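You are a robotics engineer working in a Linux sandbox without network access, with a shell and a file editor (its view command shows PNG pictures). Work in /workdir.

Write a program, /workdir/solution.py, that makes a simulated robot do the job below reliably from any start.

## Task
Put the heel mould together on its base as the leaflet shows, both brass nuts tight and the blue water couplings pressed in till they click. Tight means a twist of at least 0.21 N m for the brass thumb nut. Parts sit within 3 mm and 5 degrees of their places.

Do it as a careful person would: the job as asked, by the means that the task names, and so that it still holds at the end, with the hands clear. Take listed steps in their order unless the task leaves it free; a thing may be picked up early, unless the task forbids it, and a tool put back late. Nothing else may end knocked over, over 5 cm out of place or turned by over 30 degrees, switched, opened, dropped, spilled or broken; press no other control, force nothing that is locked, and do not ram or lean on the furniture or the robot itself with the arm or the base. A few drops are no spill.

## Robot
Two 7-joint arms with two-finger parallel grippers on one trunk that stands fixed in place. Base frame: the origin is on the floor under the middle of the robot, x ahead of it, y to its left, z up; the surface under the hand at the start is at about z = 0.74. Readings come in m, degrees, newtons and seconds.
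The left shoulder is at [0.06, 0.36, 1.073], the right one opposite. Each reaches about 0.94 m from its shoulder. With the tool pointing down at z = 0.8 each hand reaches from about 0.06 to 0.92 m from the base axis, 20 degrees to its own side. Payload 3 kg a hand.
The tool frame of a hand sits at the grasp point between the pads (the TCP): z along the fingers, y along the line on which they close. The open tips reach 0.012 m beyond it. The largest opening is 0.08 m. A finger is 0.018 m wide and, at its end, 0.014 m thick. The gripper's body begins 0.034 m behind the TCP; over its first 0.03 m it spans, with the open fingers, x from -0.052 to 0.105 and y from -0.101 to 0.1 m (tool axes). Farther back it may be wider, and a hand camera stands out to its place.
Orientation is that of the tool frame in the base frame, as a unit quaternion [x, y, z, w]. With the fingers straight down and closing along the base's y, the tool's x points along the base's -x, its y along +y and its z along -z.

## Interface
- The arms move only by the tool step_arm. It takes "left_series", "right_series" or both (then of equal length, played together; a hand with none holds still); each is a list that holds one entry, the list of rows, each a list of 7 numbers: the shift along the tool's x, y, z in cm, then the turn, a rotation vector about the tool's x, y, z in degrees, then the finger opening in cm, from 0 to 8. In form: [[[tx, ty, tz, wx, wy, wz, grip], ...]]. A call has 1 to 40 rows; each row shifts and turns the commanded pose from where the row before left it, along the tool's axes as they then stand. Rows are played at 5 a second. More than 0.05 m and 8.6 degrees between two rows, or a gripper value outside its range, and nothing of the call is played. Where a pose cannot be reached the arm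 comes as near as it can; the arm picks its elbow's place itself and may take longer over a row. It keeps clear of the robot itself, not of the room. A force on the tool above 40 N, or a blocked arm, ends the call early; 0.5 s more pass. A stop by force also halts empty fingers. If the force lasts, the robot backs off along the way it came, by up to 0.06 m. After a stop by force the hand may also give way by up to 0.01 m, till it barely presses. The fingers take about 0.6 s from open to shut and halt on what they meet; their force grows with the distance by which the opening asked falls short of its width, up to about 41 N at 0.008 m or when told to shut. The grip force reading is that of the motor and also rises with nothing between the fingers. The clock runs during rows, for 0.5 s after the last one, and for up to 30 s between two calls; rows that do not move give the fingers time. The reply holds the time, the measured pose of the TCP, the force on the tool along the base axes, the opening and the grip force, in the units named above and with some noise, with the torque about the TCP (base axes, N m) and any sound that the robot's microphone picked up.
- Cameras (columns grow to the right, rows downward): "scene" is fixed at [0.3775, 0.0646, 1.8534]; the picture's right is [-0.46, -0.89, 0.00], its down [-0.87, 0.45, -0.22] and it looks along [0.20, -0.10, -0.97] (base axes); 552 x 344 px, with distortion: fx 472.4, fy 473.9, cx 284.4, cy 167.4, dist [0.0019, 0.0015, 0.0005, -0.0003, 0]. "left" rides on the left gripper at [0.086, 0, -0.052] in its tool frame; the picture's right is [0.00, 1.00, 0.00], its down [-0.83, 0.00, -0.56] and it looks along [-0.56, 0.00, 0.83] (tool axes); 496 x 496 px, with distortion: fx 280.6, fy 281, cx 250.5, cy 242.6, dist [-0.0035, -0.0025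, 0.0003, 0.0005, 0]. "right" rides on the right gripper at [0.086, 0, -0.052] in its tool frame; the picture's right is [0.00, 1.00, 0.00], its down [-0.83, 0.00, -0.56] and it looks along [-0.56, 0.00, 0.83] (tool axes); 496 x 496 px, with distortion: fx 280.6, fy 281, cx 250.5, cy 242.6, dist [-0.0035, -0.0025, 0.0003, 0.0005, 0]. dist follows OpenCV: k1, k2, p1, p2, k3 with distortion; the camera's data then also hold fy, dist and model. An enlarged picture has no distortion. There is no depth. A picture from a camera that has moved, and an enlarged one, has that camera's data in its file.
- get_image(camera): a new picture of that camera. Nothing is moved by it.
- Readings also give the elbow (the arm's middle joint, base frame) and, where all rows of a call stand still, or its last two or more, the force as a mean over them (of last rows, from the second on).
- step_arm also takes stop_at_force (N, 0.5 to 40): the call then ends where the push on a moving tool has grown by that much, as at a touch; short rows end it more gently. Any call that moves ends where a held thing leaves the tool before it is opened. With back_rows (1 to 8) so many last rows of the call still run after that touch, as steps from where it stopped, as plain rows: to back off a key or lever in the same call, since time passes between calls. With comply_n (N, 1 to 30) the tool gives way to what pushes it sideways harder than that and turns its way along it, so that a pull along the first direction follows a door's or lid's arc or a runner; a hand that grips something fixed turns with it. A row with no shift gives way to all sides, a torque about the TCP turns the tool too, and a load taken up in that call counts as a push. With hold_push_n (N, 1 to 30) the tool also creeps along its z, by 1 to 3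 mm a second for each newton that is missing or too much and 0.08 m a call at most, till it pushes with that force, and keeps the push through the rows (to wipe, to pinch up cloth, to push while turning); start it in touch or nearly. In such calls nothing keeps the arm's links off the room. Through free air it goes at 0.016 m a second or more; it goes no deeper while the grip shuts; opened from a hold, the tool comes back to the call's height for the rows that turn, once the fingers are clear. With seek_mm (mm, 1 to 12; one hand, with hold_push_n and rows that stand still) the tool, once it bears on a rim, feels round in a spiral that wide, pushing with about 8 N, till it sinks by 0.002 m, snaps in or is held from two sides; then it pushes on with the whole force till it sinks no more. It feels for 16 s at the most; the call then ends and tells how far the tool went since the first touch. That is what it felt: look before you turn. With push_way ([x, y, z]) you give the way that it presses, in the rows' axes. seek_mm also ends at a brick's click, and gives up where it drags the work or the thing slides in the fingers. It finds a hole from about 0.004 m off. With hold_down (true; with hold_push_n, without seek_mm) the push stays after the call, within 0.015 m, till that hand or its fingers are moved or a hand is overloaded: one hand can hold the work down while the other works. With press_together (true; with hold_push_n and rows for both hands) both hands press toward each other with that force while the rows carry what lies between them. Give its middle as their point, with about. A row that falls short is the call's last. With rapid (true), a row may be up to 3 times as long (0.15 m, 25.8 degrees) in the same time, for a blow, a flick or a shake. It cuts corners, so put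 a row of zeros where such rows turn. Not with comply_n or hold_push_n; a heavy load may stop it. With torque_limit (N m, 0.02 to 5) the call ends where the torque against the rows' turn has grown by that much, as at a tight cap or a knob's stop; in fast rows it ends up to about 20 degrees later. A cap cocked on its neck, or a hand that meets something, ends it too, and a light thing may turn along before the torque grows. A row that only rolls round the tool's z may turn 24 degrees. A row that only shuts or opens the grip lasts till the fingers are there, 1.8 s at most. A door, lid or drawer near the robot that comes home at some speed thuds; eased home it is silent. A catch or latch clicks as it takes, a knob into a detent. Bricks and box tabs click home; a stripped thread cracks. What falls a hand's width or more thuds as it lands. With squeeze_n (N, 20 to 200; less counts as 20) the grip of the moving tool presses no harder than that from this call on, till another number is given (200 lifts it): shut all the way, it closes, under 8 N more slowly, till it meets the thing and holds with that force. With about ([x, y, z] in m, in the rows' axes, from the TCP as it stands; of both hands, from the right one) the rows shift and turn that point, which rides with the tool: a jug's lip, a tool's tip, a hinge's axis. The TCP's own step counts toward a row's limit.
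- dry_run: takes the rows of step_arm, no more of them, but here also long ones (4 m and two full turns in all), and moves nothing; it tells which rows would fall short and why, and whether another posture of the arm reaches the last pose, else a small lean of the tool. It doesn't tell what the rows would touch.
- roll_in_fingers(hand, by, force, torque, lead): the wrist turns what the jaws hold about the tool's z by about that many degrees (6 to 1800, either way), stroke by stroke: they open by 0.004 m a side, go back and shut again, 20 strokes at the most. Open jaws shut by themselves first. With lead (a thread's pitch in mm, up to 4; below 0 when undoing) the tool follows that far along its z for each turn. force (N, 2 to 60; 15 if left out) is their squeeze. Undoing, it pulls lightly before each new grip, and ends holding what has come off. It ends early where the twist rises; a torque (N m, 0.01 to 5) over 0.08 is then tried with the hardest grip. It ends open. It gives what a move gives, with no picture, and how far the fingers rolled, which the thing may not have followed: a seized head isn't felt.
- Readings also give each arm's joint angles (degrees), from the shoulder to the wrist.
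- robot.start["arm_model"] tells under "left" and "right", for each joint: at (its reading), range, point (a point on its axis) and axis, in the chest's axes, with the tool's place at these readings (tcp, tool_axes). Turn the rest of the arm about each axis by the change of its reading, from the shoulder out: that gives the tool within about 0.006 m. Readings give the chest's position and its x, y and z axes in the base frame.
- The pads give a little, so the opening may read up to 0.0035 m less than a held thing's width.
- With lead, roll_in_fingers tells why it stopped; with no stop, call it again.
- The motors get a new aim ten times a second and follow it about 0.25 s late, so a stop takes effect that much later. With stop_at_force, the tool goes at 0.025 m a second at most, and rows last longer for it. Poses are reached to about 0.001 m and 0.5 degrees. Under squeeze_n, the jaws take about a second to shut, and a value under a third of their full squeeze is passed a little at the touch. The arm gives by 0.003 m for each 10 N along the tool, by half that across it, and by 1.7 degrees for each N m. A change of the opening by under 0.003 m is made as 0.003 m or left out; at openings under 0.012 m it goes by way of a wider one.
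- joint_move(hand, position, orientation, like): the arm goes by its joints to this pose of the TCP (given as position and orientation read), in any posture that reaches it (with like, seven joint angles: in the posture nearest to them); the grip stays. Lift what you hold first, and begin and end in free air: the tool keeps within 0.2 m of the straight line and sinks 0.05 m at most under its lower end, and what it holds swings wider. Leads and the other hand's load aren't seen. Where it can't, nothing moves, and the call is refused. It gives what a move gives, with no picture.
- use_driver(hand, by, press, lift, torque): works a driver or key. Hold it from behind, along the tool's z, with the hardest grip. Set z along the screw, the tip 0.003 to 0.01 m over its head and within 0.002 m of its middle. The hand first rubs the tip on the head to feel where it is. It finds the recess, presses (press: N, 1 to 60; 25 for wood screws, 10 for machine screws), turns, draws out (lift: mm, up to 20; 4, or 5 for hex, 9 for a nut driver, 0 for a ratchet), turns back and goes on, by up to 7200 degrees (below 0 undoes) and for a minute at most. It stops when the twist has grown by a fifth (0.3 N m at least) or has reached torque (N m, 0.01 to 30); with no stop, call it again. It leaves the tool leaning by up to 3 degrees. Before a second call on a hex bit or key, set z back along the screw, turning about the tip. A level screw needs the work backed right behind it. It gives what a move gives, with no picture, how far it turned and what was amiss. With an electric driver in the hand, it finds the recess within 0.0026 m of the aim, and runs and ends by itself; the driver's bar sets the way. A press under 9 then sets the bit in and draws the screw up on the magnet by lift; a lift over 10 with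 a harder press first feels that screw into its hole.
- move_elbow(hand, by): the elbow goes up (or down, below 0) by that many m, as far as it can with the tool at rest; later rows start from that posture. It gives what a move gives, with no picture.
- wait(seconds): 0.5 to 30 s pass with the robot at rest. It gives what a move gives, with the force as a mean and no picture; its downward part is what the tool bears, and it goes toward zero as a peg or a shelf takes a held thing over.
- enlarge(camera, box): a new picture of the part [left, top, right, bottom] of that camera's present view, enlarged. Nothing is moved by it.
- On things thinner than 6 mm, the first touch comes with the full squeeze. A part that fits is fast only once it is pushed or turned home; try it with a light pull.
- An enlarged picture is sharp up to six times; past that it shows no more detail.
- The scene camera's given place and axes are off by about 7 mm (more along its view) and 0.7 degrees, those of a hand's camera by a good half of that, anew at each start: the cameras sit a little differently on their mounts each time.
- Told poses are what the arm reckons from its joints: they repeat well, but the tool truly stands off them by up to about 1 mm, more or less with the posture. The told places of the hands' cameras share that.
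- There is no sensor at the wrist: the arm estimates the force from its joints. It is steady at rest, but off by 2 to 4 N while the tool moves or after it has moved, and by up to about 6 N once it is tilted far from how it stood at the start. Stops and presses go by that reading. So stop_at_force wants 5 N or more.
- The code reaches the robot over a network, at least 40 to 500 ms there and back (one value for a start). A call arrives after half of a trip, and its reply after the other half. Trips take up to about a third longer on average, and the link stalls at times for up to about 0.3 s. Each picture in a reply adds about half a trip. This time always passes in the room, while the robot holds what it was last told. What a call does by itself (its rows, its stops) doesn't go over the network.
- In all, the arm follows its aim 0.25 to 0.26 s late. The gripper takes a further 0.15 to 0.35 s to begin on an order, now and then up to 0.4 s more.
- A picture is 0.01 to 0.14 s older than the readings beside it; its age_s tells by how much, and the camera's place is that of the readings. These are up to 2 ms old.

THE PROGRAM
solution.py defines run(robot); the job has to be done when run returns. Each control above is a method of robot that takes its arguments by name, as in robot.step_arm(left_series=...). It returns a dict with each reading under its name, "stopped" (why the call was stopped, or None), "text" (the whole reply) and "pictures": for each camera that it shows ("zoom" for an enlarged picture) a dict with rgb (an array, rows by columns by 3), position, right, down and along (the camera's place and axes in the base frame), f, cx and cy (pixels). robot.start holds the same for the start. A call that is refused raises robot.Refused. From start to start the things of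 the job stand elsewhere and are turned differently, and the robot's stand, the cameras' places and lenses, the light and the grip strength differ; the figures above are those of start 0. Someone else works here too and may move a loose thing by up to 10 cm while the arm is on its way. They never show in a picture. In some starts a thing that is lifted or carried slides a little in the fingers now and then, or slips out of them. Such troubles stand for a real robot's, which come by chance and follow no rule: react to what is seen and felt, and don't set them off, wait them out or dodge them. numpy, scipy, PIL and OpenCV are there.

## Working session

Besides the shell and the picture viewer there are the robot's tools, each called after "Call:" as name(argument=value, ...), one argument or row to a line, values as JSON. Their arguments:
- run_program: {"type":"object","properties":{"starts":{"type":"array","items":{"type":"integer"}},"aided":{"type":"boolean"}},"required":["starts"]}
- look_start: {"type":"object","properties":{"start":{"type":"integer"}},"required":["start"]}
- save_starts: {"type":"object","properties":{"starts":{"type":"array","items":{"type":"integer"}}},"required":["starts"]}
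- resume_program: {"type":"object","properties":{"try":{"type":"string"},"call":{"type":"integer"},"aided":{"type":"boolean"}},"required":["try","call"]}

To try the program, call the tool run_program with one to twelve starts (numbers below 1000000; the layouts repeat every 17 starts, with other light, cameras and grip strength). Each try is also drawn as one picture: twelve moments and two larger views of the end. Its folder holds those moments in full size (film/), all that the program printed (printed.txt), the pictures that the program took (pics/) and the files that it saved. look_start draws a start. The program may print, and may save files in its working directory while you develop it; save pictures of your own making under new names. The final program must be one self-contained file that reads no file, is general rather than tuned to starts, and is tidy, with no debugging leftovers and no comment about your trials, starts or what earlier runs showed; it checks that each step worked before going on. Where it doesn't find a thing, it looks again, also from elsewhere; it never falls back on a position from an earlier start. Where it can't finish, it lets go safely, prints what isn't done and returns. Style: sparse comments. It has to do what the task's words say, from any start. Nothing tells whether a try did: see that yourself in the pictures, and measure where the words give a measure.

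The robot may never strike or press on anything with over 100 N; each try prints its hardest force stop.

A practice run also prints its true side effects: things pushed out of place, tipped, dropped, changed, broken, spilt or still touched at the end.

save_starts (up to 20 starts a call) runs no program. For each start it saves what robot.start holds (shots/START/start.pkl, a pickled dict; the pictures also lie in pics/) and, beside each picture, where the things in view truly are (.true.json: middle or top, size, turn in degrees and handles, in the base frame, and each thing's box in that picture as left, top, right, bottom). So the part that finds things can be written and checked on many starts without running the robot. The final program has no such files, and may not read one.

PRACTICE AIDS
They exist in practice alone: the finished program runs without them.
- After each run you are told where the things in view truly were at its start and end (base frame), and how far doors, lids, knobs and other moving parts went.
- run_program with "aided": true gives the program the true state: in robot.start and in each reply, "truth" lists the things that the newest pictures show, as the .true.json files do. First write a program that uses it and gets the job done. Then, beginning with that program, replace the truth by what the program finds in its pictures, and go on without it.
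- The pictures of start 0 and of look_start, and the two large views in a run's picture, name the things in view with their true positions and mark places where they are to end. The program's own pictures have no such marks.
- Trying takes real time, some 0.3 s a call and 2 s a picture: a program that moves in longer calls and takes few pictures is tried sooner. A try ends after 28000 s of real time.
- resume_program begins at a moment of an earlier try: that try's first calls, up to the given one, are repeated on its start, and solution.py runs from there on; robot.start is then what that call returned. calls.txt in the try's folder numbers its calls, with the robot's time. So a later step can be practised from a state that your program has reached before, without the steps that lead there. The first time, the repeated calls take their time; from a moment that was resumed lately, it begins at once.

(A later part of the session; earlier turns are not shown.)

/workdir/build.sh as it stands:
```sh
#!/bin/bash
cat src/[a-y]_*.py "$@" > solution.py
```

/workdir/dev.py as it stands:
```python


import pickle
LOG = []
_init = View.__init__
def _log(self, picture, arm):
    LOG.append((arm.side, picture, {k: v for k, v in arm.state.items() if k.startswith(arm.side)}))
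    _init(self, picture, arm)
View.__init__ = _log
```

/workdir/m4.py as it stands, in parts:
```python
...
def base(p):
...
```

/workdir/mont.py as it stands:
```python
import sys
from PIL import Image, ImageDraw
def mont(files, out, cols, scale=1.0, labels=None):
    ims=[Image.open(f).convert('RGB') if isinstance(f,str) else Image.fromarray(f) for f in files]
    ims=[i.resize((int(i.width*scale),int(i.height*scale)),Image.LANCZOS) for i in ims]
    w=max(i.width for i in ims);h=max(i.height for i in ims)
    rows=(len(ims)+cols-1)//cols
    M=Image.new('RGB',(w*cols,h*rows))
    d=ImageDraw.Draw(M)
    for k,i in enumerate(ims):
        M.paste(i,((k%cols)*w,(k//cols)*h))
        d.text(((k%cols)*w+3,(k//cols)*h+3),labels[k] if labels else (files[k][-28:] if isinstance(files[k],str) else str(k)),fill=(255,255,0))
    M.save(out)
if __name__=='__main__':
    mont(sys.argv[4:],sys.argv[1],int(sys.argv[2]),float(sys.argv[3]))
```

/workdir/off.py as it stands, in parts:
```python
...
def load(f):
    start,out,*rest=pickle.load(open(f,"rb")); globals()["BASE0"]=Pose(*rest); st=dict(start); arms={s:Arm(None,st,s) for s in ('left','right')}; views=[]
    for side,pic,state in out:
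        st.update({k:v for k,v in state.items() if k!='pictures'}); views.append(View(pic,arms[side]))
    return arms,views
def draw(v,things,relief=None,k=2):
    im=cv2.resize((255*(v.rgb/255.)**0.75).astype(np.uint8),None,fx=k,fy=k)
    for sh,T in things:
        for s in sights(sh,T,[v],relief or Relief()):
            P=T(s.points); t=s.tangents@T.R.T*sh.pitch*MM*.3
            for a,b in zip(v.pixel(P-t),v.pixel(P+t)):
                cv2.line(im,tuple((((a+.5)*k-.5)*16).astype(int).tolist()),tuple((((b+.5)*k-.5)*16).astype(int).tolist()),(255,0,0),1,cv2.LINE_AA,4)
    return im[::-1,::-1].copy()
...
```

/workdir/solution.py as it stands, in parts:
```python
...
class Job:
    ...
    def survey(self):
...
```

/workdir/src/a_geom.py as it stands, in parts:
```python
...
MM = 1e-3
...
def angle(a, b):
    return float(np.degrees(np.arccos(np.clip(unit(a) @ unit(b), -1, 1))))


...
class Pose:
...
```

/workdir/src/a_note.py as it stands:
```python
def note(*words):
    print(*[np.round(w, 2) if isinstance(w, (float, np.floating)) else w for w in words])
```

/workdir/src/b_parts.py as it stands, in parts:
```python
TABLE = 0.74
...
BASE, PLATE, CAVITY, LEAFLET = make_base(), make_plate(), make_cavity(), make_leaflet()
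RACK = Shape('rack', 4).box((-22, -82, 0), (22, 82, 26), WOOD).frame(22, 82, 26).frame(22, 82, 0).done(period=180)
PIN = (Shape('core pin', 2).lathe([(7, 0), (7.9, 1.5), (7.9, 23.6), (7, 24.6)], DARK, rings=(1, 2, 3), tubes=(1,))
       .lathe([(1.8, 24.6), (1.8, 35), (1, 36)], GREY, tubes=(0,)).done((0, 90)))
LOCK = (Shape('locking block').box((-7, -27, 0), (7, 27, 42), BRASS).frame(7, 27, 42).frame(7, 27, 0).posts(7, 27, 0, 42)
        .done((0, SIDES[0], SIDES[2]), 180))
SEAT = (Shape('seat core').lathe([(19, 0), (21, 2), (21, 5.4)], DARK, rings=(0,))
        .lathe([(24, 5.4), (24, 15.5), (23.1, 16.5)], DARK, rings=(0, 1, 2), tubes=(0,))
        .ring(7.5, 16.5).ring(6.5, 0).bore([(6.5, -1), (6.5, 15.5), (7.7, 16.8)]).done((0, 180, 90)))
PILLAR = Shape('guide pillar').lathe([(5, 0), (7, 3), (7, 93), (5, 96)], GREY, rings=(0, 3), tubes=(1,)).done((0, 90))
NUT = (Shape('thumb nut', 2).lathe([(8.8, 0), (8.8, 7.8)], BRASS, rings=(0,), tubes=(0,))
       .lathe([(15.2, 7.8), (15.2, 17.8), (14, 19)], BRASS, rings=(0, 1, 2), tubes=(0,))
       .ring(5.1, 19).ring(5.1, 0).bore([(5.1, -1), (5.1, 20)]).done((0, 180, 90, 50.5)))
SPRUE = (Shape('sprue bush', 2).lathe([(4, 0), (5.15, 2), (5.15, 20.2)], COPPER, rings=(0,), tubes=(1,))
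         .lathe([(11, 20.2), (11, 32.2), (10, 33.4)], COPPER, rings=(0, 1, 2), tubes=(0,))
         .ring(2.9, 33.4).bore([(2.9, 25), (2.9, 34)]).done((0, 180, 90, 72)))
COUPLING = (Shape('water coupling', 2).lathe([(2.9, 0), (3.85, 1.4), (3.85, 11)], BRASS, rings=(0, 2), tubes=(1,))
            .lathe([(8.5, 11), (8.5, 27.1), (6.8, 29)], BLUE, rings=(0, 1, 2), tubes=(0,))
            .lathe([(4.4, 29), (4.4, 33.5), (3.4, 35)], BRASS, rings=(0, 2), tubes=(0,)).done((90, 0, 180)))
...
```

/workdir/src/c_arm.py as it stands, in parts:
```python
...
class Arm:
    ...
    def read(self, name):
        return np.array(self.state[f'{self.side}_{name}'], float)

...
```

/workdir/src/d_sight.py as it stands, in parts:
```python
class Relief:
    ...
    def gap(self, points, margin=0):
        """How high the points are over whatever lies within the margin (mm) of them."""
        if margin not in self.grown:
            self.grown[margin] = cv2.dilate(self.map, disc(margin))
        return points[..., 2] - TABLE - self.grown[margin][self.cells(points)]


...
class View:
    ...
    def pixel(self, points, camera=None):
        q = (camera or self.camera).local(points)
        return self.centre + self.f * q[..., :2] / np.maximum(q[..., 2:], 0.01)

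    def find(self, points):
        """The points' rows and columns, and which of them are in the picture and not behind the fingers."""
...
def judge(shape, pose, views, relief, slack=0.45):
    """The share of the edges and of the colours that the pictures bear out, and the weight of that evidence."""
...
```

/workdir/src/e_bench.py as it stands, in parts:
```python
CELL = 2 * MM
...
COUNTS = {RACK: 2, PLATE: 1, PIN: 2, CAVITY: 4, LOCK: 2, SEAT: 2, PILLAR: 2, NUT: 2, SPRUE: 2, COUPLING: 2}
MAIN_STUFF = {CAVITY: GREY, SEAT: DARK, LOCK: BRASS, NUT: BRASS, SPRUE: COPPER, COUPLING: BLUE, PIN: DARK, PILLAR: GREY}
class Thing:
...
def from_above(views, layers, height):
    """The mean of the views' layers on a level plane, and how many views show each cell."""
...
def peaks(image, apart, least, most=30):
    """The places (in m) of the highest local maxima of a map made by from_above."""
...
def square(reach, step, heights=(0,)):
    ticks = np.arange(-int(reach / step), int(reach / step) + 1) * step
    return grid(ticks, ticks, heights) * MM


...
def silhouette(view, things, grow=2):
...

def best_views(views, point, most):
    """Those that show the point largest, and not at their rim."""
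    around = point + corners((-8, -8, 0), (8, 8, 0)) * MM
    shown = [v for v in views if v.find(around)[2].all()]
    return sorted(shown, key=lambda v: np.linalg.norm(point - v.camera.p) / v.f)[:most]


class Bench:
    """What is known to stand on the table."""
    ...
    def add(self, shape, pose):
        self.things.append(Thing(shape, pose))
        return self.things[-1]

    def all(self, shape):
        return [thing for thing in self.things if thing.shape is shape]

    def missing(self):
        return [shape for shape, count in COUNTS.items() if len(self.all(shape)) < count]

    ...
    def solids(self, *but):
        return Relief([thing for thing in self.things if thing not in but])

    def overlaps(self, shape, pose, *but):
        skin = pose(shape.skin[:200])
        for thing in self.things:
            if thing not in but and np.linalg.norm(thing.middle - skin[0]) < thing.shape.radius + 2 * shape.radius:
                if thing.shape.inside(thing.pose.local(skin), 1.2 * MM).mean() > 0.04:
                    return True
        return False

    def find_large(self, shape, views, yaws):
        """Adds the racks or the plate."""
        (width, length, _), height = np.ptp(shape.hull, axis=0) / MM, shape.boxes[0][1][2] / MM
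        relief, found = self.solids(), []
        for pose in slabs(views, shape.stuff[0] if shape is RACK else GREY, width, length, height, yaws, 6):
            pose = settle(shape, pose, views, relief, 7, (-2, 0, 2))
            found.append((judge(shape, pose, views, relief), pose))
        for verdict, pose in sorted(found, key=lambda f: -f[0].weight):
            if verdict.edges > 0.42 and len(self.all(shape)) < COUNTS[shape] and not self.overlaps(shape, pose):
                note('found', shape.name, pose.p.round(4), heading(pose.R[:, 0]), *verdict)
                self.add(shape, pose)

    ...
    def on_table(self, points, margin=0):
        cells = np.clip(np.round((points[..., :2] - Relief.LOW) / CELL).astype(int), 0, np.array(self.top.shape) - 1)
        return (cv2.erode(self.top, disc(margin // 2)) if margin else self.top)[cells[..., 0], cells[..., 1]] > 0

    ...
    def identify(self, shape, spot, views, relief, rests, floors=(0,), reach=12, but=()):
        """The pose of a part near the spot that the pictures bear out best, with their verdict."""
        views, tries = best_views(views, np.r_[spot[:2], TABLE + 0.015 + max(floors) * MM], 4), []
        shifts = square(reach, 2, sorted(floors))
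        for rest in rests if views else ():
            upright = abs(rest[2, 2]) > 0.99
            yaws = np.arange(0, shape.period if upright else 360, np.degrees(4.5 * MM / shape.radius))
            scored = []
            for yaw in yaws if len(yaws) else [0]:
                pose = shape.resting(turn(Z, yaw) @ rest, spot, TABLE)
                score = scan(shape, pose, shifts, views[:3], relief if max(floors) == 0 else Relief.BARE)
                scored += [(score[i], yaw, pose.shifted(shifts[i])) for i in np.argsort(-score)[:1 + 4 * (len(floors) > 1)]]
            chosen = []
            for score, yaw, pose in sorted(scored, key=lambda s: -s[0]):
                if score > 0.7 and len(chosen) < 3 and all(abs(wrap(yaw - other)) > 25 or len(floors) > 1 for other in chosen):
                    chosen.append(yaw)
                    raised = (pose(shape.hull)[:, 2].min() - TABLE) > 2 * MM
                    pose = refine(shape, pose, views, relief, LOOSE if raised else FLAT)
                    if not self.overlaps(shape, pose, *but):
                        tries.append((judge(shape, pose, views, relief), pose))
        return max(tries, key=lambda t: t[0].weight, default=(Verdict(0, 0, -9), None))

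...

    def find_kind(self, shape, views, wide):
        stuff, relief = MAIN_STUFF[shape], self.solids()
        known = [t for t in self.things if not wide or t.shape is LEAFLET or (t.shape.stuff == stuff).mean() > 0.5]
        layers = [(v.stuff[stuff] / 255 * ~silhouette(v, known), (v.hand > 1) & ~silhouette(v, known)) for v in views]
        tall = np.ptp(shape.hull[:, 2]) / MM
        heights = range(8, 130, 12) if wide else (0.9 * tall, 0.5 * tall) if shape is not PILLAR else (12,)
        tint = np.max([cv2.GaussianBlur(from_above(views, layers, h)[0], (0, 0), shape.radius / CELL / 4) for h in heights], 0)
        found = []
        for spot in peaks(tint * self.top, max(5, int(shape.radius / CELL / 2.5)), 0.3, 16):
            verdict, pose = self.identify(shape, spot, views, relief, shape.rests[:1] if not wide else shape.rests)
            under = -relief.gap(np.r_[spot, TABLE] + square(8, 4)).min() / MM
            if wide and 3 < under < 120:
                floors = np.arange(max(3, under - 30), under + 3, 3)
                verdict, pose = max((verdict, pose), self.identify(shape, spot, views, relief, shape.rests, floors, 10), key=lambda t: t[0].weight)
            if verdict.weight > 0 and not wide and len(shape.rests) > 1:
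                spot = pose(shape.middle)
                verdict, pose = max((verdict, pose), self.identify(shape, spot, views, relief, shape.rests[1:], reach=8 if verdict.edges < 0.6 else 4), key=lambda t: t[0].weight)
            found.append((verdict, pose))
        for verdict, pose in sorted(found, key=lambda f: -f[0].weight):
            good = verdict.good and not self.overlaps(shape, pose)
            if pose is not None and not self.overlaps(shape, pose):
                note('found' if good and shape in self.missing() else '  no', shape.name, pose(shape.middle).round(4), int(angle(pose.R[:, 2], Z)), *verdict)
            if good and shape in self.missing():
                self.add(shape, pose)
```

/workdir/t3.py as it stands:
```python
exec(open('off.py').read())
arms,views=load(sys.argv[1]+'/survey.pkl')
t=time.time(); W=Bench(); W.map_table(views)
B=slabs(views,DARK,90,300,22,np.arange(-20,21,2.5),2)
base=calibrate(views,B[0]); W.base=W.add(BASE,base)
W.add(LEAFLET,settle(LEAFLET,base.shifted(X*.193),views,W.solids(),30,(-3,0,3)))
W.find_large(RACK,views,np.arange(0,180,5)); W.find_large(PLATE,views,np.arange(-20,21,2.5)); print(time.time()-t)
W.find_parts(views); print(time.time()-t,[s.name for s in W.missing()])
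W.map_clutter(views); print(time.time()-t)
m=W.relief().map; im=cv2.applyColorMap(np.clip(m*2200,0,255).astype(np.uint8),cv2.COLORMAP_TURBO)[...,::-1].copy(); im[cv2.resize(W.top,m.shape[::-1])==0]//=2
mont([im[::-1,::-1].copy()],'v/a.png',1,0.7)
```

```bash
cd /workdir
sed -i 's/^B=slabs.*/B=[BASE0]/' t3.py; python3 t3.py runs/012_start34
```

```text
calibrate 20 20 [ 3.   3.8  1.6 -6.3 -4.7 -1.6 -0.4  0.3 -0.   2.7  5.4 -2.8 -4.5  1.7  5.1  0.4 -0.3 -0. ] 0.13
found rack [0.7024 0.2949 0.7401] 99.67 0.84 0.95 13.59
found rack [ 0.7065 -0.2755  0.7395] 90.14 0.68 0.94 9.61
found cover plate [0.7783 0.0117 0.7398] 2.95 0.57 0.99 9.26
10.859166622161865
  pillar? [0.761  0.3049 0.7441] 0.81 0.97 8.74
  pillar? [0.6461 0.286  0.744 ] 0.19 0.06 -6.94
  pillar? [ 0.7659 -0.2753  0.7432] 0.78 0.97 8.26
  pillar? [ 0.6472 -0.2767  0.7431] 0.15 0.02 -7.79
found cavity block [0.4414 0.2553 0.7663] 0 0.78 1.0 12.35
found cavity block [0.607  0.2062 0.7662] 0 0.74 1.0 11.24
found cavity block [ 0.4997 -0.3197  0.7662] 0 0.66 1.0 9.24
found cavity block [ 0.5512 -0.225   0.7656] 0 0.65 0.99 9.17
  no cavity block [ 0.5618 -0.5376  0.7545] 89 0.34 0.99 3.72
  no cavity block [0.4182 0.3761 0.767 ] 90 0.25 0.99 1.98
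  no cavity block [ 0.8504 -0.5662  0.766 ] 0 0.26 0.98 1.88
  no cavity block [ 0.8523 -0.6044  0.7545] 90 0.27 0.98 1.85
  no cavity block [0.8314 0.37   0.767 ] 90 0.25 0.93 1.12
  no cavity block [ 0.7035 -0.526   0.766 ] 0 0.18 0.89 -0.59
  no cavity block [0.76   0.3762 0.766 ] 0 0.14 0.97 -0.62
  no cavity block [0.6597 0.3763 0.766 ] 0 0.1 1.0 -1.0
  no cavity block [ 0.5237 -0.1275  0.7661] 0 0.21 0.5 -4.45
found seat core [ 0.4663 -0.2039  0.7481] 0 0.61 0.94 8.85
found seat core [ 0.5271 -0.1212  0.7483] 0 0.57 0.92 7.78
  no seat core [ 0.6062 -0.5309  0.7642] 90 0.31 0.99 3.22
  no seat core [ 0.6054 -0.5313  0.7643] 90 0.29 0.99 2.81
  no seat core [ 0.6054 -0.5313  0.7643] 90 0.29 0.99 2.8
  no seat core [ 0.6054 -0.5313  0.7643] 90 0.29 0.99 2.8
  no seat core [ 0.6054 -0.5313  0.7643] 90 0.29 0.99 2.8
  no seat core [ 0.6054 -0.5313  0.7643] 90 0.29 0.99 2.8
  no seat core [ 0.5844 -0.5203  0.7483] 0 0.22 0.99 1.34
  no seat core [ 0.6126 -0.543   0.7483] 179 0.21 0.99 1.21
  no seat core [ 0.587  -0.5139  0.7642] 89 0.21 0.99 1.13
  no seat core [ 0.6962 -0.5233  0.7643] 89 0.21 0.98 0.91
  no seat core [ 0.5161 -0.5405  0.7482] 0 0.19 0.9 -0.34
  no seat core [ 0.5161 -0.5405  0.7482] 0 0.19 0.9 -0.34
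found locking block [0.7012 0.0856 0.7608] 0 0.73 0.97 9.11
found locking block [ 0.7024 -0.1927  0.7612] 0 0.57 0.91 6.21
found thumb nut [0.418  0.1258 0.7496] 0 0.53 0.97 6.19
found thumb nut [ 0.4321 -0.0336  0.7493] 0 0.45 0.91 4.16
found sprue bush [0.5455 0.1062 0.7566] 0 0.79 0.83 8.12
found sprue bush [ 0.8044 -0.3373  0.7563] 0 0.58 0.73 3.88
  no sprue bush [ 0.7229 -0.4173  0.7567] 0 0.32 0.5 -1.8
  no sprue bush [ 0.7972 -0.4517  0.7567] 0 0.25 0.53 -2.87
found water coupling [0.5078 0.162  0.7486] 89 0.65 0.86 5.9
found water coupling [ 0.7356 -0.3102  0.7485] 89 0.57 0.8 3.85
  no water coupling [ 0.8036 -0.4611  0.7486] 90 0.38 0.63 0.17
  no water coupling [ 0.8078 -0.534   0.7486] 90 0.33 0.72 0.15
  no core pin [ 0.5903 -0.5018  0.748 ] 90 0.37 0.95 2.46
  no core pin [ 0.67  -0.526  0.748] 90 0.31 0.99 1.9
  no core pin [ 0.67  -0.526  0.748] 90 0.31 0.99 1.9
  no core pin [ 0.5813 -0.5548  0.748 ] 90 0.36 0.91 1.78
  no core pin [ 0.6279 -0.519   0.748 ] 90 0.27 0.99 1.52
  no core pin [ 0.6279 -0.519   0.748 ] 90 0.27 0.99 1.52
  no core pin [ 0.6279 -0.519   0.748 ] 90 0.27 0.99 1.52
  no core pin [ 0.6279 -0.519   0.748 ] 90 0.27 0.99 1.52
  no core pin [ 0.6264 -0.5329  0.748 ] 90 0.27 0.99 1.37
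  no core pin [ 0.6252 -0.51    0.748 ] 89 0.3 0.93 1.31
  no core pin [ 0.5714 -0.5014  0.748 ] 90 0.26 0.98 1.28
  no core pin [ 0.5714 -0.5014  0.748 ] 90 0.26 0.98 1.28
  no core pin [ 0.632  -0.5148  0.748 ] 89 0.24 0.99 1.15
  no core pin [ 0.5728 -0.544   0.748 ] 89 0.26 0.95 1.07
  no core pin [ 0.5728 -0.544   0.748 ] 89 0.26 0.95 1.07
  no core pin [ 0.5935 -0.555   0.758 ] 0 0.15 0.99 -0.1
  no core pin [ 0.596  -0.5704  0.748 ] 89 0.38 0.98 2.47
  no core pin [ 0.6164 -0.5057  0.748 ] 90 0.38 0.92 2.14
  no core pin [ 0.6893 -0.5454  0.748 ] 89 0.36 0.96 2.11
  no core pin [ 0.6038 -0.519   0.748 ] 90 0.34 0.99 2.11
  no core pin [ 0.5965 -0.5181  0.748 ] 90 0.32 0.99 2.08
  no core pin [ 0.5965 -0.5181  0.748 ] 90 0.32 0.99 2.08
  no core pin [ 0.5948 -0.5043  0.748 ] 90 0.32 0.98 1.97
  no core pin [ 0.5956 -0.5571  0.748 ] 90 0.31 0.99 1.83
  no core pin [ 0.6105 -0.503   0.748 ] 89 0.37 0.87 1.69
  no core pin [ 0.5981 -0.5471  0.748 ] 90 0.29 0.99 1.51
  no core pin [ 0.6699 -0.5254  0.748 ] 90 0.28 0.99 1.46
  no core pin [ 0.6277 -0.5339  0.748 ] 90 0.28 0.99 1.42
  no core pin [ 0.6193 -0.5232  0.748 ] 89 0.26 0.99 1.25
  no core pin [ 0.6396 -0.5304  0.748 ] 89 0.25 0.99 1.19
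  no core pin [ 0.6325 -0.5151  0.748 ] 89 0.24 0.97 0.94
  no core pin [ 0.5851 -0.4982  0.748 ] 90 0.31 0.81 0.5
33.384440422058105 ['core pin']
34.56054067611694
```

```bash
cd /workdir && python3 - <<'E'
s=open('src/e_bench.py').read()
a=s.index('    def find_kind(')
s=s[:a]+'''    def find_kind(self, shape, views, wide):
        stuff, relief = MAIN_STUFF[shape], self.solids()
        hiding = [t for t in self.things if not wide or t.shape is LEAFLET or (t.shape.stuff == stuff).mean() > 0.5]
        masks = [silhouette(view, hiding) for view in views]
        layers = [(view.stuff[stuff] / 255 * ~mask, (view.hand > 1) & ~mask) for view, mask in zip(views, masks)]
        tall, size = np.ptp(shape.hull[:, 2]) / MM, min(shape.radius, 0.03) / CELL
        heights = range(8, 130, 12) if wide else (12,) if shape is PILLAR else (0.9 * tall, 0.5 * tall)
        tints_ = [from_above(views, layers, height)[0] for height in heights]
        blobs = np.max([cv2.GaussianBlur(t, (0, 0), size / 3) - cv2.GaussianBlur(t, (0, 0), size * 1.2) * 1.5 for t in tints_], 0)
        found = []
        for spot in peaks(blobs * self.top, max(5, int(size / 2)), 0.12, 3 + 3 * (COUNTS[shape] - len(self.all(shape)))):
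            options = [self.identify(shape, spot, views, relief, shape.rests if wide else shape.rests[:1])]
            under = -relief.gap(np.r_[spot, TABLE] + square(8, 4)).min() / MM
            if wide and 3 < under < 120:
                options.append(self.identify(shape, spot, views, relief, shape.rests, np.arange(max(3, under - 30), under + 3, 3), 10))
            verdict, pose = options[0]
            if not wide and verdict.weight > 0:
                options.append(self.identify(shape, pose(shape.middle), views, relief, shape.rests[1:], reach=8))
            verdict, pose = max(options, key=lambda t: t[0].weight)
            if pose is not None:
                found.append((verdict, pose))
        for verdict, pose in sorted(found, key=lambda f: -f[0].weight):
            if not self.overlaps(shape, pose):
                lost = blends_in(Thing(shape, pose), views, layers)
                good = verdict.good and lost < 0.4 and shape in self.missing()
                note('found' if good else '  no', shape.name, pose(shape.middle).round(4), int(angle(pose.R[:, 2], Z)), *verdict, lost, wide)
                if good:
                    self.add(shape, pose)
'''
s=s.replace('''def best_views(''','''def blends_in(thing, views, layers):
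    """The share of a thing's surroundings that has its own colour."""
    around = [np.zeros(1)]
    for view, (layer, valid) in zip(views, layers):
        if view.find(thing.middle)[2]:
            around.append(layer[silhouette(view, [thing], 6) & ~silhouette(view, [thing], 2) & valid])
    return np.concatenate(around).mean()


def best_views(''').replace("tries.append((judge(shape, pose, views, relief), pose))","tries.append((judge(shape, pose, views, relief, 0.6), pose))").replace("judge(shape, pose, views, relief), pose))","judge(shape, pose, views, relief, 0.7), pose))")
open('src/e_bench.py','w').write(s)
E
cat >> t3.py <<'E'
pickle.dump(([(t.shape.name,t.pose.R,t.pose.p) for t in W.things],W.clutter,W.top,{s:(a.mount.R,a.mount.p) for s,a in arms.items()}),open(sys.argv[1]+'/world.pkl','wb'))
E
for s in 40 42; do (python3 t3.py runs/012_start$s > v/o$s.txt 2>&1 &) ; done; sleep 50; cut -c1-110 v/o40.txt v/o42.txt
```

```text
calibrate 20 20 [ 4.5  0.2  7.7  3.4 -4.2  8.7 -0.2  0.6  0.1  0.   1.5 -6.8 -1.2 -4.6 -1.8  0.2 -0.6 -0.3] 0.
found rack [ 0.7568 -0.2808  0.7405] 78.57 0.87 0.96 14.9
found rack [0.8159 0.2679 0.7407] 90.64 0.71 0.92 9.01
found cover plate [ 0.8012 -0.0543  0.74  ] -1.27 0.69 0.99 12.19
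10.90796422958374
  pillar? [ 0.8157 -0.2929  0.7445] 0.78 0.97 8.24
  pillar? [ 0.6981 -0.2688  0.7445] 0.08 0.1 -8.24
  pillar? [0.875  0.2681 0.7447] 0.69 0.5 2.62
  pillar? [0.7563 0.2674 0.7449] 0.1 0.04 -8.43
found cavity block [ 0.5249 -0.0793  0.7658] 0 0.72 1.0 11.22 0.0 False
found cavity block [ 0.7244 -0.1804  0.766 ] 0 0.82 0.99 10.62 0.0 False
found cavity block [0.6071 0.1788 0.7656] 0 0.67 0.99 10.18 0.0 False
found cavity block [ 0.6112 -0.2796  0.7661] 0 0.69 1.0 10.05 0.0 False
  no cavity block [0.2625 0.1006 0.766 ] 0 0.47 0.88 3.06 0.0 False
  no cavity block [ 0.9194 -0.6186  0.7545] 90 0.29 0.99 2.04 0.16 False
  no cavity block [ 0.8712 -0.5719  0.766 ] 0 0.27 0.98 1.92 0.26 False
  no cavity block [ 0.2751 -0.2765  0.766 ] 179 0.27 0.99 1.79 0.29 False
  no cavity block [ 0.2755 -0.1629  0.767 ] 90 0.24 0.99 1.45 0.31 False
  no cavity block [0.2752 0.0334 0.766 ] 179 0.22 0.99 0.97 0.24 False
  no cavity block [ 0.7521 -0.5235  0.766 ] 0 0.17 0.82 -1.75 0.35 False
  no cavity block [ 0.6149 -0.1898  0.766 ] 0 0.19 0.57 -3.36 0.02 False
  no cavity block [ 0.7399 -0.495   0.766 ] 0 0.14 0.73 -3.63 0.42 False
found seat core [0.4872 0.2574 0.7486] 0 0.66 0.94 9.85 0.1 False
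found seat core [ 0.6148 -0.1937  0.7482] 0 0.6 0.95 8.86 0.05 False
  no seat core [ 0.7688 -0.5351  0.7482] 179 0.36 0.96 3.67 0.38 False
found locking block [ 0.7406 -0.0045  0.7605] 0 0.73 0.98 9.81 0.0 False
found locking block [0.4841 0.1323 0.761 ] 0 0.64 0.93 7.92 0.0 False
  no locking block [ 0.708  -0.4345  0.761 ] 0 0.2 0.8 -1.22 0.54 False
  no locking block [ 0.6079 -0.449   0.761 ] 0 0.27 0.55 -2.8 0.42 False
found thumb nut [ 0.5442 -0.3062  0.7492] 0 0.52 0.93 5.34 0.0 False
found thumb nut [0.4606 0.0577 0.749 ] 0 0.5 0.77 3.46 0.0 False
  no thumb nut [ 0.6224 -0.4599  0.7495] 0 0.33 0.65 -0.6 0.44 False
found sprue bush [ 0.6006 -0.0665  0.756 ] 0 0.74 0.78 6.45 0.0 False
  no sprue bush [ 0.841  -0.453   0.7567] 0 0.3 0.54 -1.83 0.1 False
  no sprue bush [ 0.841  -0.453   0.7567] 0 0.3 0.54 -1.83 0.1 False
  no sprue bush [ 0.8408 -0.5242  0.7567] 0 0.28 0.55 -2.14 0.09 False
  no sprue bush [ 0.8407 -0.5241  0.7567] 0 0.29 0.54 -2.15 0.09 False
found water coupling [ 0.625  -0.1208  0.7479] 89 0.73 0.78 6.22 0.0 False
found water coupling [0.4749 0.1924 0.7486] 89 0.61 0.84 5.13 0.0 False
  no water coupling [ 0.8508 -0.5268  0.7486] 90 0.43 0.6 0.63 0.25 False
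  no water coupling [ 0.8481 -0.459   0.7486] 90 0.31 0.62 -1.0 0.33 False
found core pin [0.5754 0.0175 0.7577] 0 0.69 0.82 5.6 0.02 False
found core pin [ 0.513  -0.033   0.7578] 0 0.64 0.87 5.48 0.09 False
  no core pin [ 0.2699 -0.0412  0.758 ] 0 0.31 0.97 1.67 0.71 False
  no core pin [ 0.9223 -0.6009  0.758 ] 0 0.2 0.91 -0.06 0.47 False
  no core pin [ 0.7787 -0.4231  0.758 ] 0 0.27 0.58 -1.8 0.16 False
found sprue bush [0.801  0.2394 0.763 ] 5 0.72 0.88 7.45 0.01 True
  no sprue bush [ 0.8498 -0.454   0.7511] 90 0.39 0.62 0.12 0.06 True
  no sprue bush [ 0.8538 -0.5426  0.7495] 71 0.36 0.62 -0.27 0.14 True
  no sprue bush [ 0.8552 -0.5322  0.7511] 90 0.34 0.59 -0.87 0.05 True
  no sprue bush [ 0.8552 -0.5322  0.7511] 90 0.34 0.59 -0.87 0.05 True
  no sprue bush [ 0.8407 -0.5241  0.7567] 0 0.29 0.54 -2.15 0.09 True
33.57202959060669 []
35.56384897232056
calibrate 20 20 [ 1.3 -0.1  1.9 -5.2  1.1  1.7  0.3 -0.1  0.1 -0.8 -2.4 -2.5 -3.2 -2.3 -7.9 -0.3  0.1  0. ] 0.
found rack [0.7699 0.2393 0.741 ] 86.86 0.93 0.96 13.07
found rack [ 0.6722 -0.3092  0.74  ] 84.92 0.76 0.97 12.09
found cover plate [ 0.7759 -0.0655  0.7403] 1.92 0.76 1.0 14.26
10.379926204681396
  pillar? [0.8292 0.2356 0.745 ] 0.74 0.5 3.07
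  pillar? [0.7096 0.2432 0.745 ] 0.14 0.34 -5.49
  pillar? [ 0.7321 -0.3146  0.7436] 0.82 0.97 8.81
  pillar? [ 0.6124 -0.3035  0.7438] 0.12 0.04 -8.15
found cavity block [0.6112 0.1893 0.7669] 0 0.75 1.0 11.66 0.0 False
found cavity block [ 0.4526 -0.1546  0.7658] 0 0.7 1.0 11.53 0.0 False
found cavity block [ 0.3994 -0.0215  0.7663] 0 0.75 1.0 11.09 0.0 False
found cavity block [ 0.8534 -0.3577  0.766 ] 0 0.68 0.99 9.61 0.0 False
  no cavity block [ 0.8533 -0.3578  0.7659] 179 0.62 0.97 8.04 0.0 False
  no cavity block [ 0.8708 -0.6575  0.7545] 90 0.37 0.98 3.31 0.07 False
  no cavity block [ 0.8321 -0.6054  0.766 ] 0 0.29 0.99 2.9 0.34 False
  no cavity block [0.2245 0.0229 0.767 ] 90 0.28 0.99 2.04 0.2 False
  no cavity block [ 0.8564 -0.6202  0.766 ] 0 0.25 0.99 1.74 0.4 False
  no cavity block [ 0.2247 -0.3314  0.766 ] 179 0.24 0.99 1.3 0.18 False
  no cavity block [ 0.6949 -0.5532  0.766 ] 179 0.23 0.96 1.12 0.24 False
  no cavity block [ 0.7032 -0.5801  0.7545] 90 0.28 0.86 0.86 0.28 False
  no cavity block [0.3204 0.0881 0.7661] 0 0.24 0.66 -2.01 0.17 False
found seat core [ 0.3532 -0.2114  0.7483] 0 0.68 0.95 10.43 0.05 False
found seat core [0.3155 0.0836 0.7489] 0 0.69 0.94 9.91 0.06 False
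  no seat core [ 0.716  -0.5765  0.7482] 0 0.39 0.94 4.16 0.38 False
found locking block [0.5155 0.205  0.7609] 0 0.72 0.96 9.56 0.0 False
found locking block [ 0.7101 -0.2517  0.7605] 0 0.68 0.96 8.29 0.0 False
found thumb nut [0.4938 0.1276 0.7497] 0 0.56 0.95 6.5 0.0 False
found thumb nut [ 0.4271 -0.2995  0.7492] 0 0.54 0.95 6.08 0.0 False
found sprue bush [ 0.755  -0.3935  0.7564] 0 0.7 0.82 6.59 0.0 False
  no sprue bush [ 0.7949 -0.5001  0.7567] 0 0.3 0.71 -0.4 0.04 False
  no sprue bush [ 0.7218 -0.4659  0.7567] 0 0.34 0.57 -0.94 0.1 False
  no sprue bush [ 0.7922 -0.5726  0.7567] 0 0.21 0.67 -2.19 0.08 False
  no sprue bush [ 0.7903 -0.5619  0.7567] 0 0.25 0.49 -3.12 0.16 False
found water coupling [0.5986 0.2511 0.7485] 89 0.73 0.85 7.02 0.0 False
found water coupling [ 0.6779 -0.3897  0.7485] 89 0.59 0.75 4.0 0.0 False
  no water coupling [ 0.7975 -0.5808  0.7486] 89 0.44 0.56 0.49 0.25 False
  no water coupling [ 0.8015 -0.5012  0.7486] 90 0.37 0.57 -0.46 0.24 False
found core pin [ 0.7152 -0.0749  0.7578] 0 0.77 0.97 8.05 0.04 False
found core pin [ 0.7024 -0.1758  0.7579] 0 0.74 0.96 7.64 0.06 False
  no core pin [ 0.8784 -0.653   0.748 ] 89 0.43 0.99 3.7 0.65 False
  no core pin [ 0.8694 -0.646   0.748 ] 90 0.36 0.99 2.63 0.49 False
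  no core pin [ 0.2186 -0.062   0.758 ] 0 0.33 0.99 1.79 0.73 False
  no core pin [ 0.7291 -0.4687  0.758 ] 0 0.3 0.56 -1.39 0.13 False
found sprue bush [ 0.6327 -0.0096  0.7629] 0 0.86 1.0 10.27 0.0 True
  no sprue bush [ 0.7965 -0.5748  0.7511] 90 0.45 0.7 1.66 0.08 True
  no sprue bush [ 0.7965 -0.5748  0.7511] 90 0.45 0.7 1.66 0.08 True
  no sprue bush [ 0.7965 -0.5748  0.7511] 90 0.45 0.7 1.66 0.08 True
  no sprue bush [ 0.7882 -0.5691  0.7567] 0 0.3 0.6 -1.33 0.11 True
35.76994776725769 []
36.96262240409851
```

```bash
cd /workdir && python3 - <<'E'
s=open('src/e_bench.py').read()
s=s.replace("good = verdict.good and lost < 0.4 and shape in self.missing()","good = verdict.good and verdict.weight > 2.2 and lost < 0.35 and shape in self.missing()")
s=s.replace("""                    if not self.overlaps(shape, pose, *but):
                        tries.append((judge(shape, pose, views, relief, 0.6), pose))""","""                    if self.on_table(pose(shape.middle)) and not self.overlaps(shape, pose, *but):
                        verdict = judge(shape, pose, views, relief, 0.6)
                        tries.append((verdict._replace(weight=verdict.weight - 0.5 * (rest is not shape.rests[0])), pose))""")
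open('src/e_bench.py','w').write(s)
E
cat > par.sh <<'E'
#!/bin/bash
# par.sh script prefix starts... : runs two at a time, output in v/oN.txt
sc=$1; pre=$2; shift 2
printf "%s\n" "$@" | OMP_NUM_THREADS=1 xargs -P2 -I{} sh -c "python3 $sc runs/${pre}_start{} > v/o{}.txt 2>&1"
E
chmod +x par.sh; ./par.sh t3.py 012 34 46 47 49; for s in 34 46 47 49; do echo == $s; grep -E "^found (thumb|water|core|sprue)|pillar|Error|\[.*\]$" v/o$s.txt | awk '!/pillar.* -[0-9.]+$/' | cut -c1-100; done
```

```text
== 34
  pillar? [0.761  0.3049 0.7441] 0.81 0.97 8.74
  pillar? [ 0.7659 -0.2753  0.7432] 0.78 0.97 8.26
found thumb nut [0.418  0.1258 0.7496] 0 0.6 0.97 7.5 0.0 False
found thumb nut [ 0.4321 -0.0336  0.7493] 0 0.52 0.91 5.44 0.0 False
found sprue bush [0.5455 0.1062 0.7566] 0 0.85 0.83 9.0 0.0 False
found sprue bush [ 0.8044 -0.3373  0.7563] 0 0.68 0.73 5.29 0.0 False
found water coupling [0.5078 0.162  0.7486] 89 0.71 0.86 6.74 0.0 False
found water coupling [ 0.7356 -0.3102  0.7485] 89 0.63 0.8 4.68 0.0 False
found core pin [0.5301 0.2971 0.758 ] 0 0.78 0.97 8.27 0.05 False
found core pin [ 0.7176 -0.0613  0.7578] 0 0.77 0.96 7.95 0.01 False
32.53690505027771 []
== 46
  pillar? [ 0.7181 -0.3153  0.7438] 0.85 0.97 8.99
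  pillar? [0.8434 0.2371 0.7446] 0.7 0.5 2.37
found thumb nut [ 0.699  -0.1311  0.7497] 0 0.57 0.94 6.47 0.0 False
found thumb nut [ 0.529  -0.3125  0.7493] 0 0.58 0.92 6.36 0.0 False
found sprue bush [ 0.8136 -0.4333  0.7565] 0 0.73 0.8 7.08 0.0 False
found sprue bush [0.5833 0.0324 0.7565] 0 0.74 0.78 6.59 0.0 False
found water coupling [ 0.5245 -0.4078  0.7482] 89 0.69 0.79 5.82 0.0 False
found core pin [0.4424 0.0836 0.758 ] 0 0.77 0.9 7.59 0.03 False
found core pin [0.7664 0.1455 0.758 ] 0 0.78 0.93 7.55 0.0 False
36.565102338790894 ['water coupling']
== 47
  pillar? [0.6742 0.3059 0.7438] 0.76 0.97 7.5
  pillar? [ 0.6671 -0.2285  0.7434] 0.86 0.98 9.33
found thumb nut [0.5329 0.0827 0.7495] 0 0.66 0.97 8.15 0.0 False
found thumb nut [0.5408 0.0273 0.7497] 0 0.69 0.96 7.92 0.0 False
found sprue bush [0.4583 0.3309 0.7566] 0 0.64 0.95 6.67 0.0 False
found water coupling [0.4442 0.2175 0.7482] 89 0.73 0.73 6.04 0.0 False
found water coupling [ 0.8335 -0.267   0.7483] 89 0.57 0.66 2.98 0.0 False
found core pin [0.6225 0.3801 0.7582] 0 0.78 0.89 7.6 0.01 False
found core pin [0.4242 0.0007 0.7578] 0 0.74 0.88 6.96 0.01 False
found sprue bush [ 0.5213 -0.0646  0.7567] 179 0.86 0.93 8.62 0.0 True
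35.152567625045776 []
== 49
  pillar? [0.7416 0.2623 0.7448] 0.76 0.97 7.93
  pillar? [ 0.6884 -0.33    0.7436] 0.88 0.97 9.05
found thumb nut [0.6968 0.078  0.7498] 0 0.65 0.97 7.84 0.0 False
found thumb nut [ 0.5171 -0.1565  0.7494] 0 0.6 0.95 6.89 0.0 False
found sprue bush [0.5759 0.0358 0.7568] 0 0.81 0.89 8.6 0.0 False
found sprue bush [ 0.5096 -0.2908  0.7566] 0 0.73 0.82 6.97 0.0 False
found water coupling [0.4946 0.289  0.7485] 89 0.6 0.73 4.04 0.0 False
found core pin [ 0.7088 -0.0645  0.7581] 0 0.83 0.95 8.79 0.05 False
found core pin [ 0.5308 -0.2192  0.7579] 0 0.74 0.94 7.42 0.02 False
found water coupling [ 0.4061 -0.224   0.7764] 179 0.74 0.64 4.28 0.0 True
34.6122944355011 []
```

```bash
cd /workdir && cat >> off.py <<'E'
SH={s.name:s for s in (BASE,PLATE,CAVITY,PIN,LOCK,SEAT,PILLAR,NUT,SPRUE,COUPLING,RACK,LEAFLET)}
def world(d):
    arms,views=load(d+'/survey.pkl'); th,cl,top,m=pickle.load(open(d+'/world.pkl','rb')); W=Bench(); W.clutter,W.top=cl,top
    for n,R,p in th: W.add(SH[n],Pose(R,p))
    W.base=W.things[0]
    for s,a in arms.items(): a.mount=Pose(*m[s])
    return arms,views,W
def crops(views,P,things,n=3,half=45,relief=None):
    out=[]
    for v in best_views(views,np.array(P),n):
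        im=draw(v,things,relief,4); u=(495-v.pixel(np.array(P)))*4
        out.append(cv2.getRectSubPix(im,(half*8,half*8),(float(u[0]),float(u[1]))))
    return out
E
cat > t4.py <<'E'
exec(open('off.py').read())
a,v,W=world('runs/012_start49'); ims=crops(v,(.408,-.222,.77),[(t.shape,t.pose) for t in W.all(COUPLING)],4)
a,v,W=world('runs/012_start46'); print(W.base.pose.p,W.all(LEAFLET)[0].pose.p); ims+=[x.rgb[::-1,::-1][:360,70:430].copy() for x in best_views(v,np.array([.8,-.045,.75]),4)]
mont(ims,'v/a.png',4,1)
E
python3 t4.py
```

```text
[ 0.63566834 -0.04399286  0.74      ] [ 0.83031906 -0.04212114  0.74000033]
```

View /workdir/v/a.png

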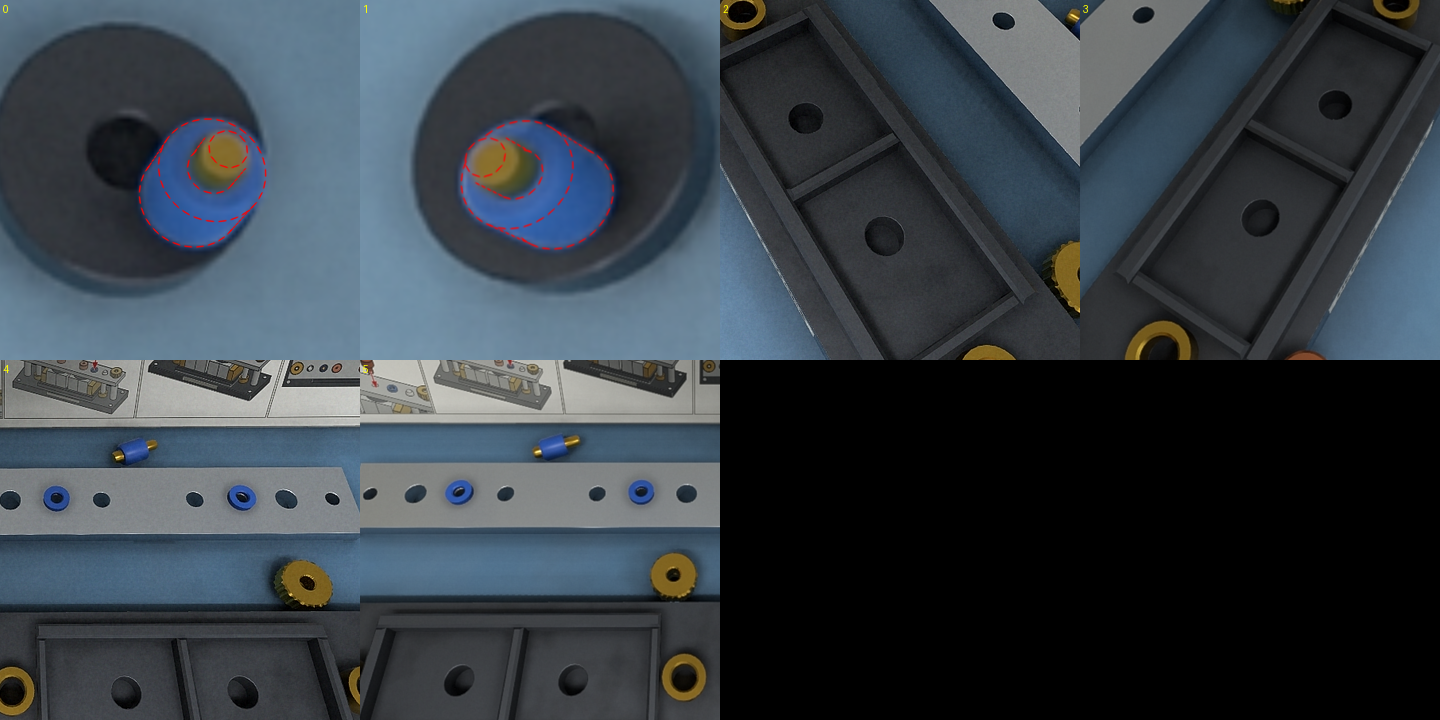

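```bash
cd /workdir && grep coupling v/o46.txt | cut -c1-100; cat > t4.py <<'E'
exec(open('off.py').read())
a,v,W=world('runs/012_start46')
print(W.on_table(np.array([.81,-.02,0])),np.nonzero(W.top)[0].max()*.002+.1)
for y in (-.03,-.02,-.01): 
    r=W.identify(COUPLING,np.array([.81,y]),v,W.solids(),COUPLING.rests[:1]); print(r[0],r[1] and r[1](COUPLING.middle))
E
python3 t4.py
```

```text
found water coupling [ 0.5245 -0.4078  0.7482] 89 0.69 0.79 5.82 0.0 False
  no water coupling [ 0.8031 -0.0413  0.7489] 89 0.47 0.72 2.16 0.0 False
  no water coupling [ 0.7986 -0.5053  0.7486] 90 0.34 0.59 -0.88 0.3 False
  no water coupling [ 0.8031 -0.0413  0.7489] 89 0.47 0.72 2.16 0.0 True
36.565102338790894 ['water coupling']
True 0.91
Verdict(edges=np.float64(0.5515957981813115), colours=np.float64(0.7143820626200367), weight=np.float64(3.2395534080100448)) [ 0.80253585 -0.040905    0.74915799]
Verdict(edges=0, colours=0, weight=-9) None
Verdict(edges=0, colours=0, weight=-9) None
```

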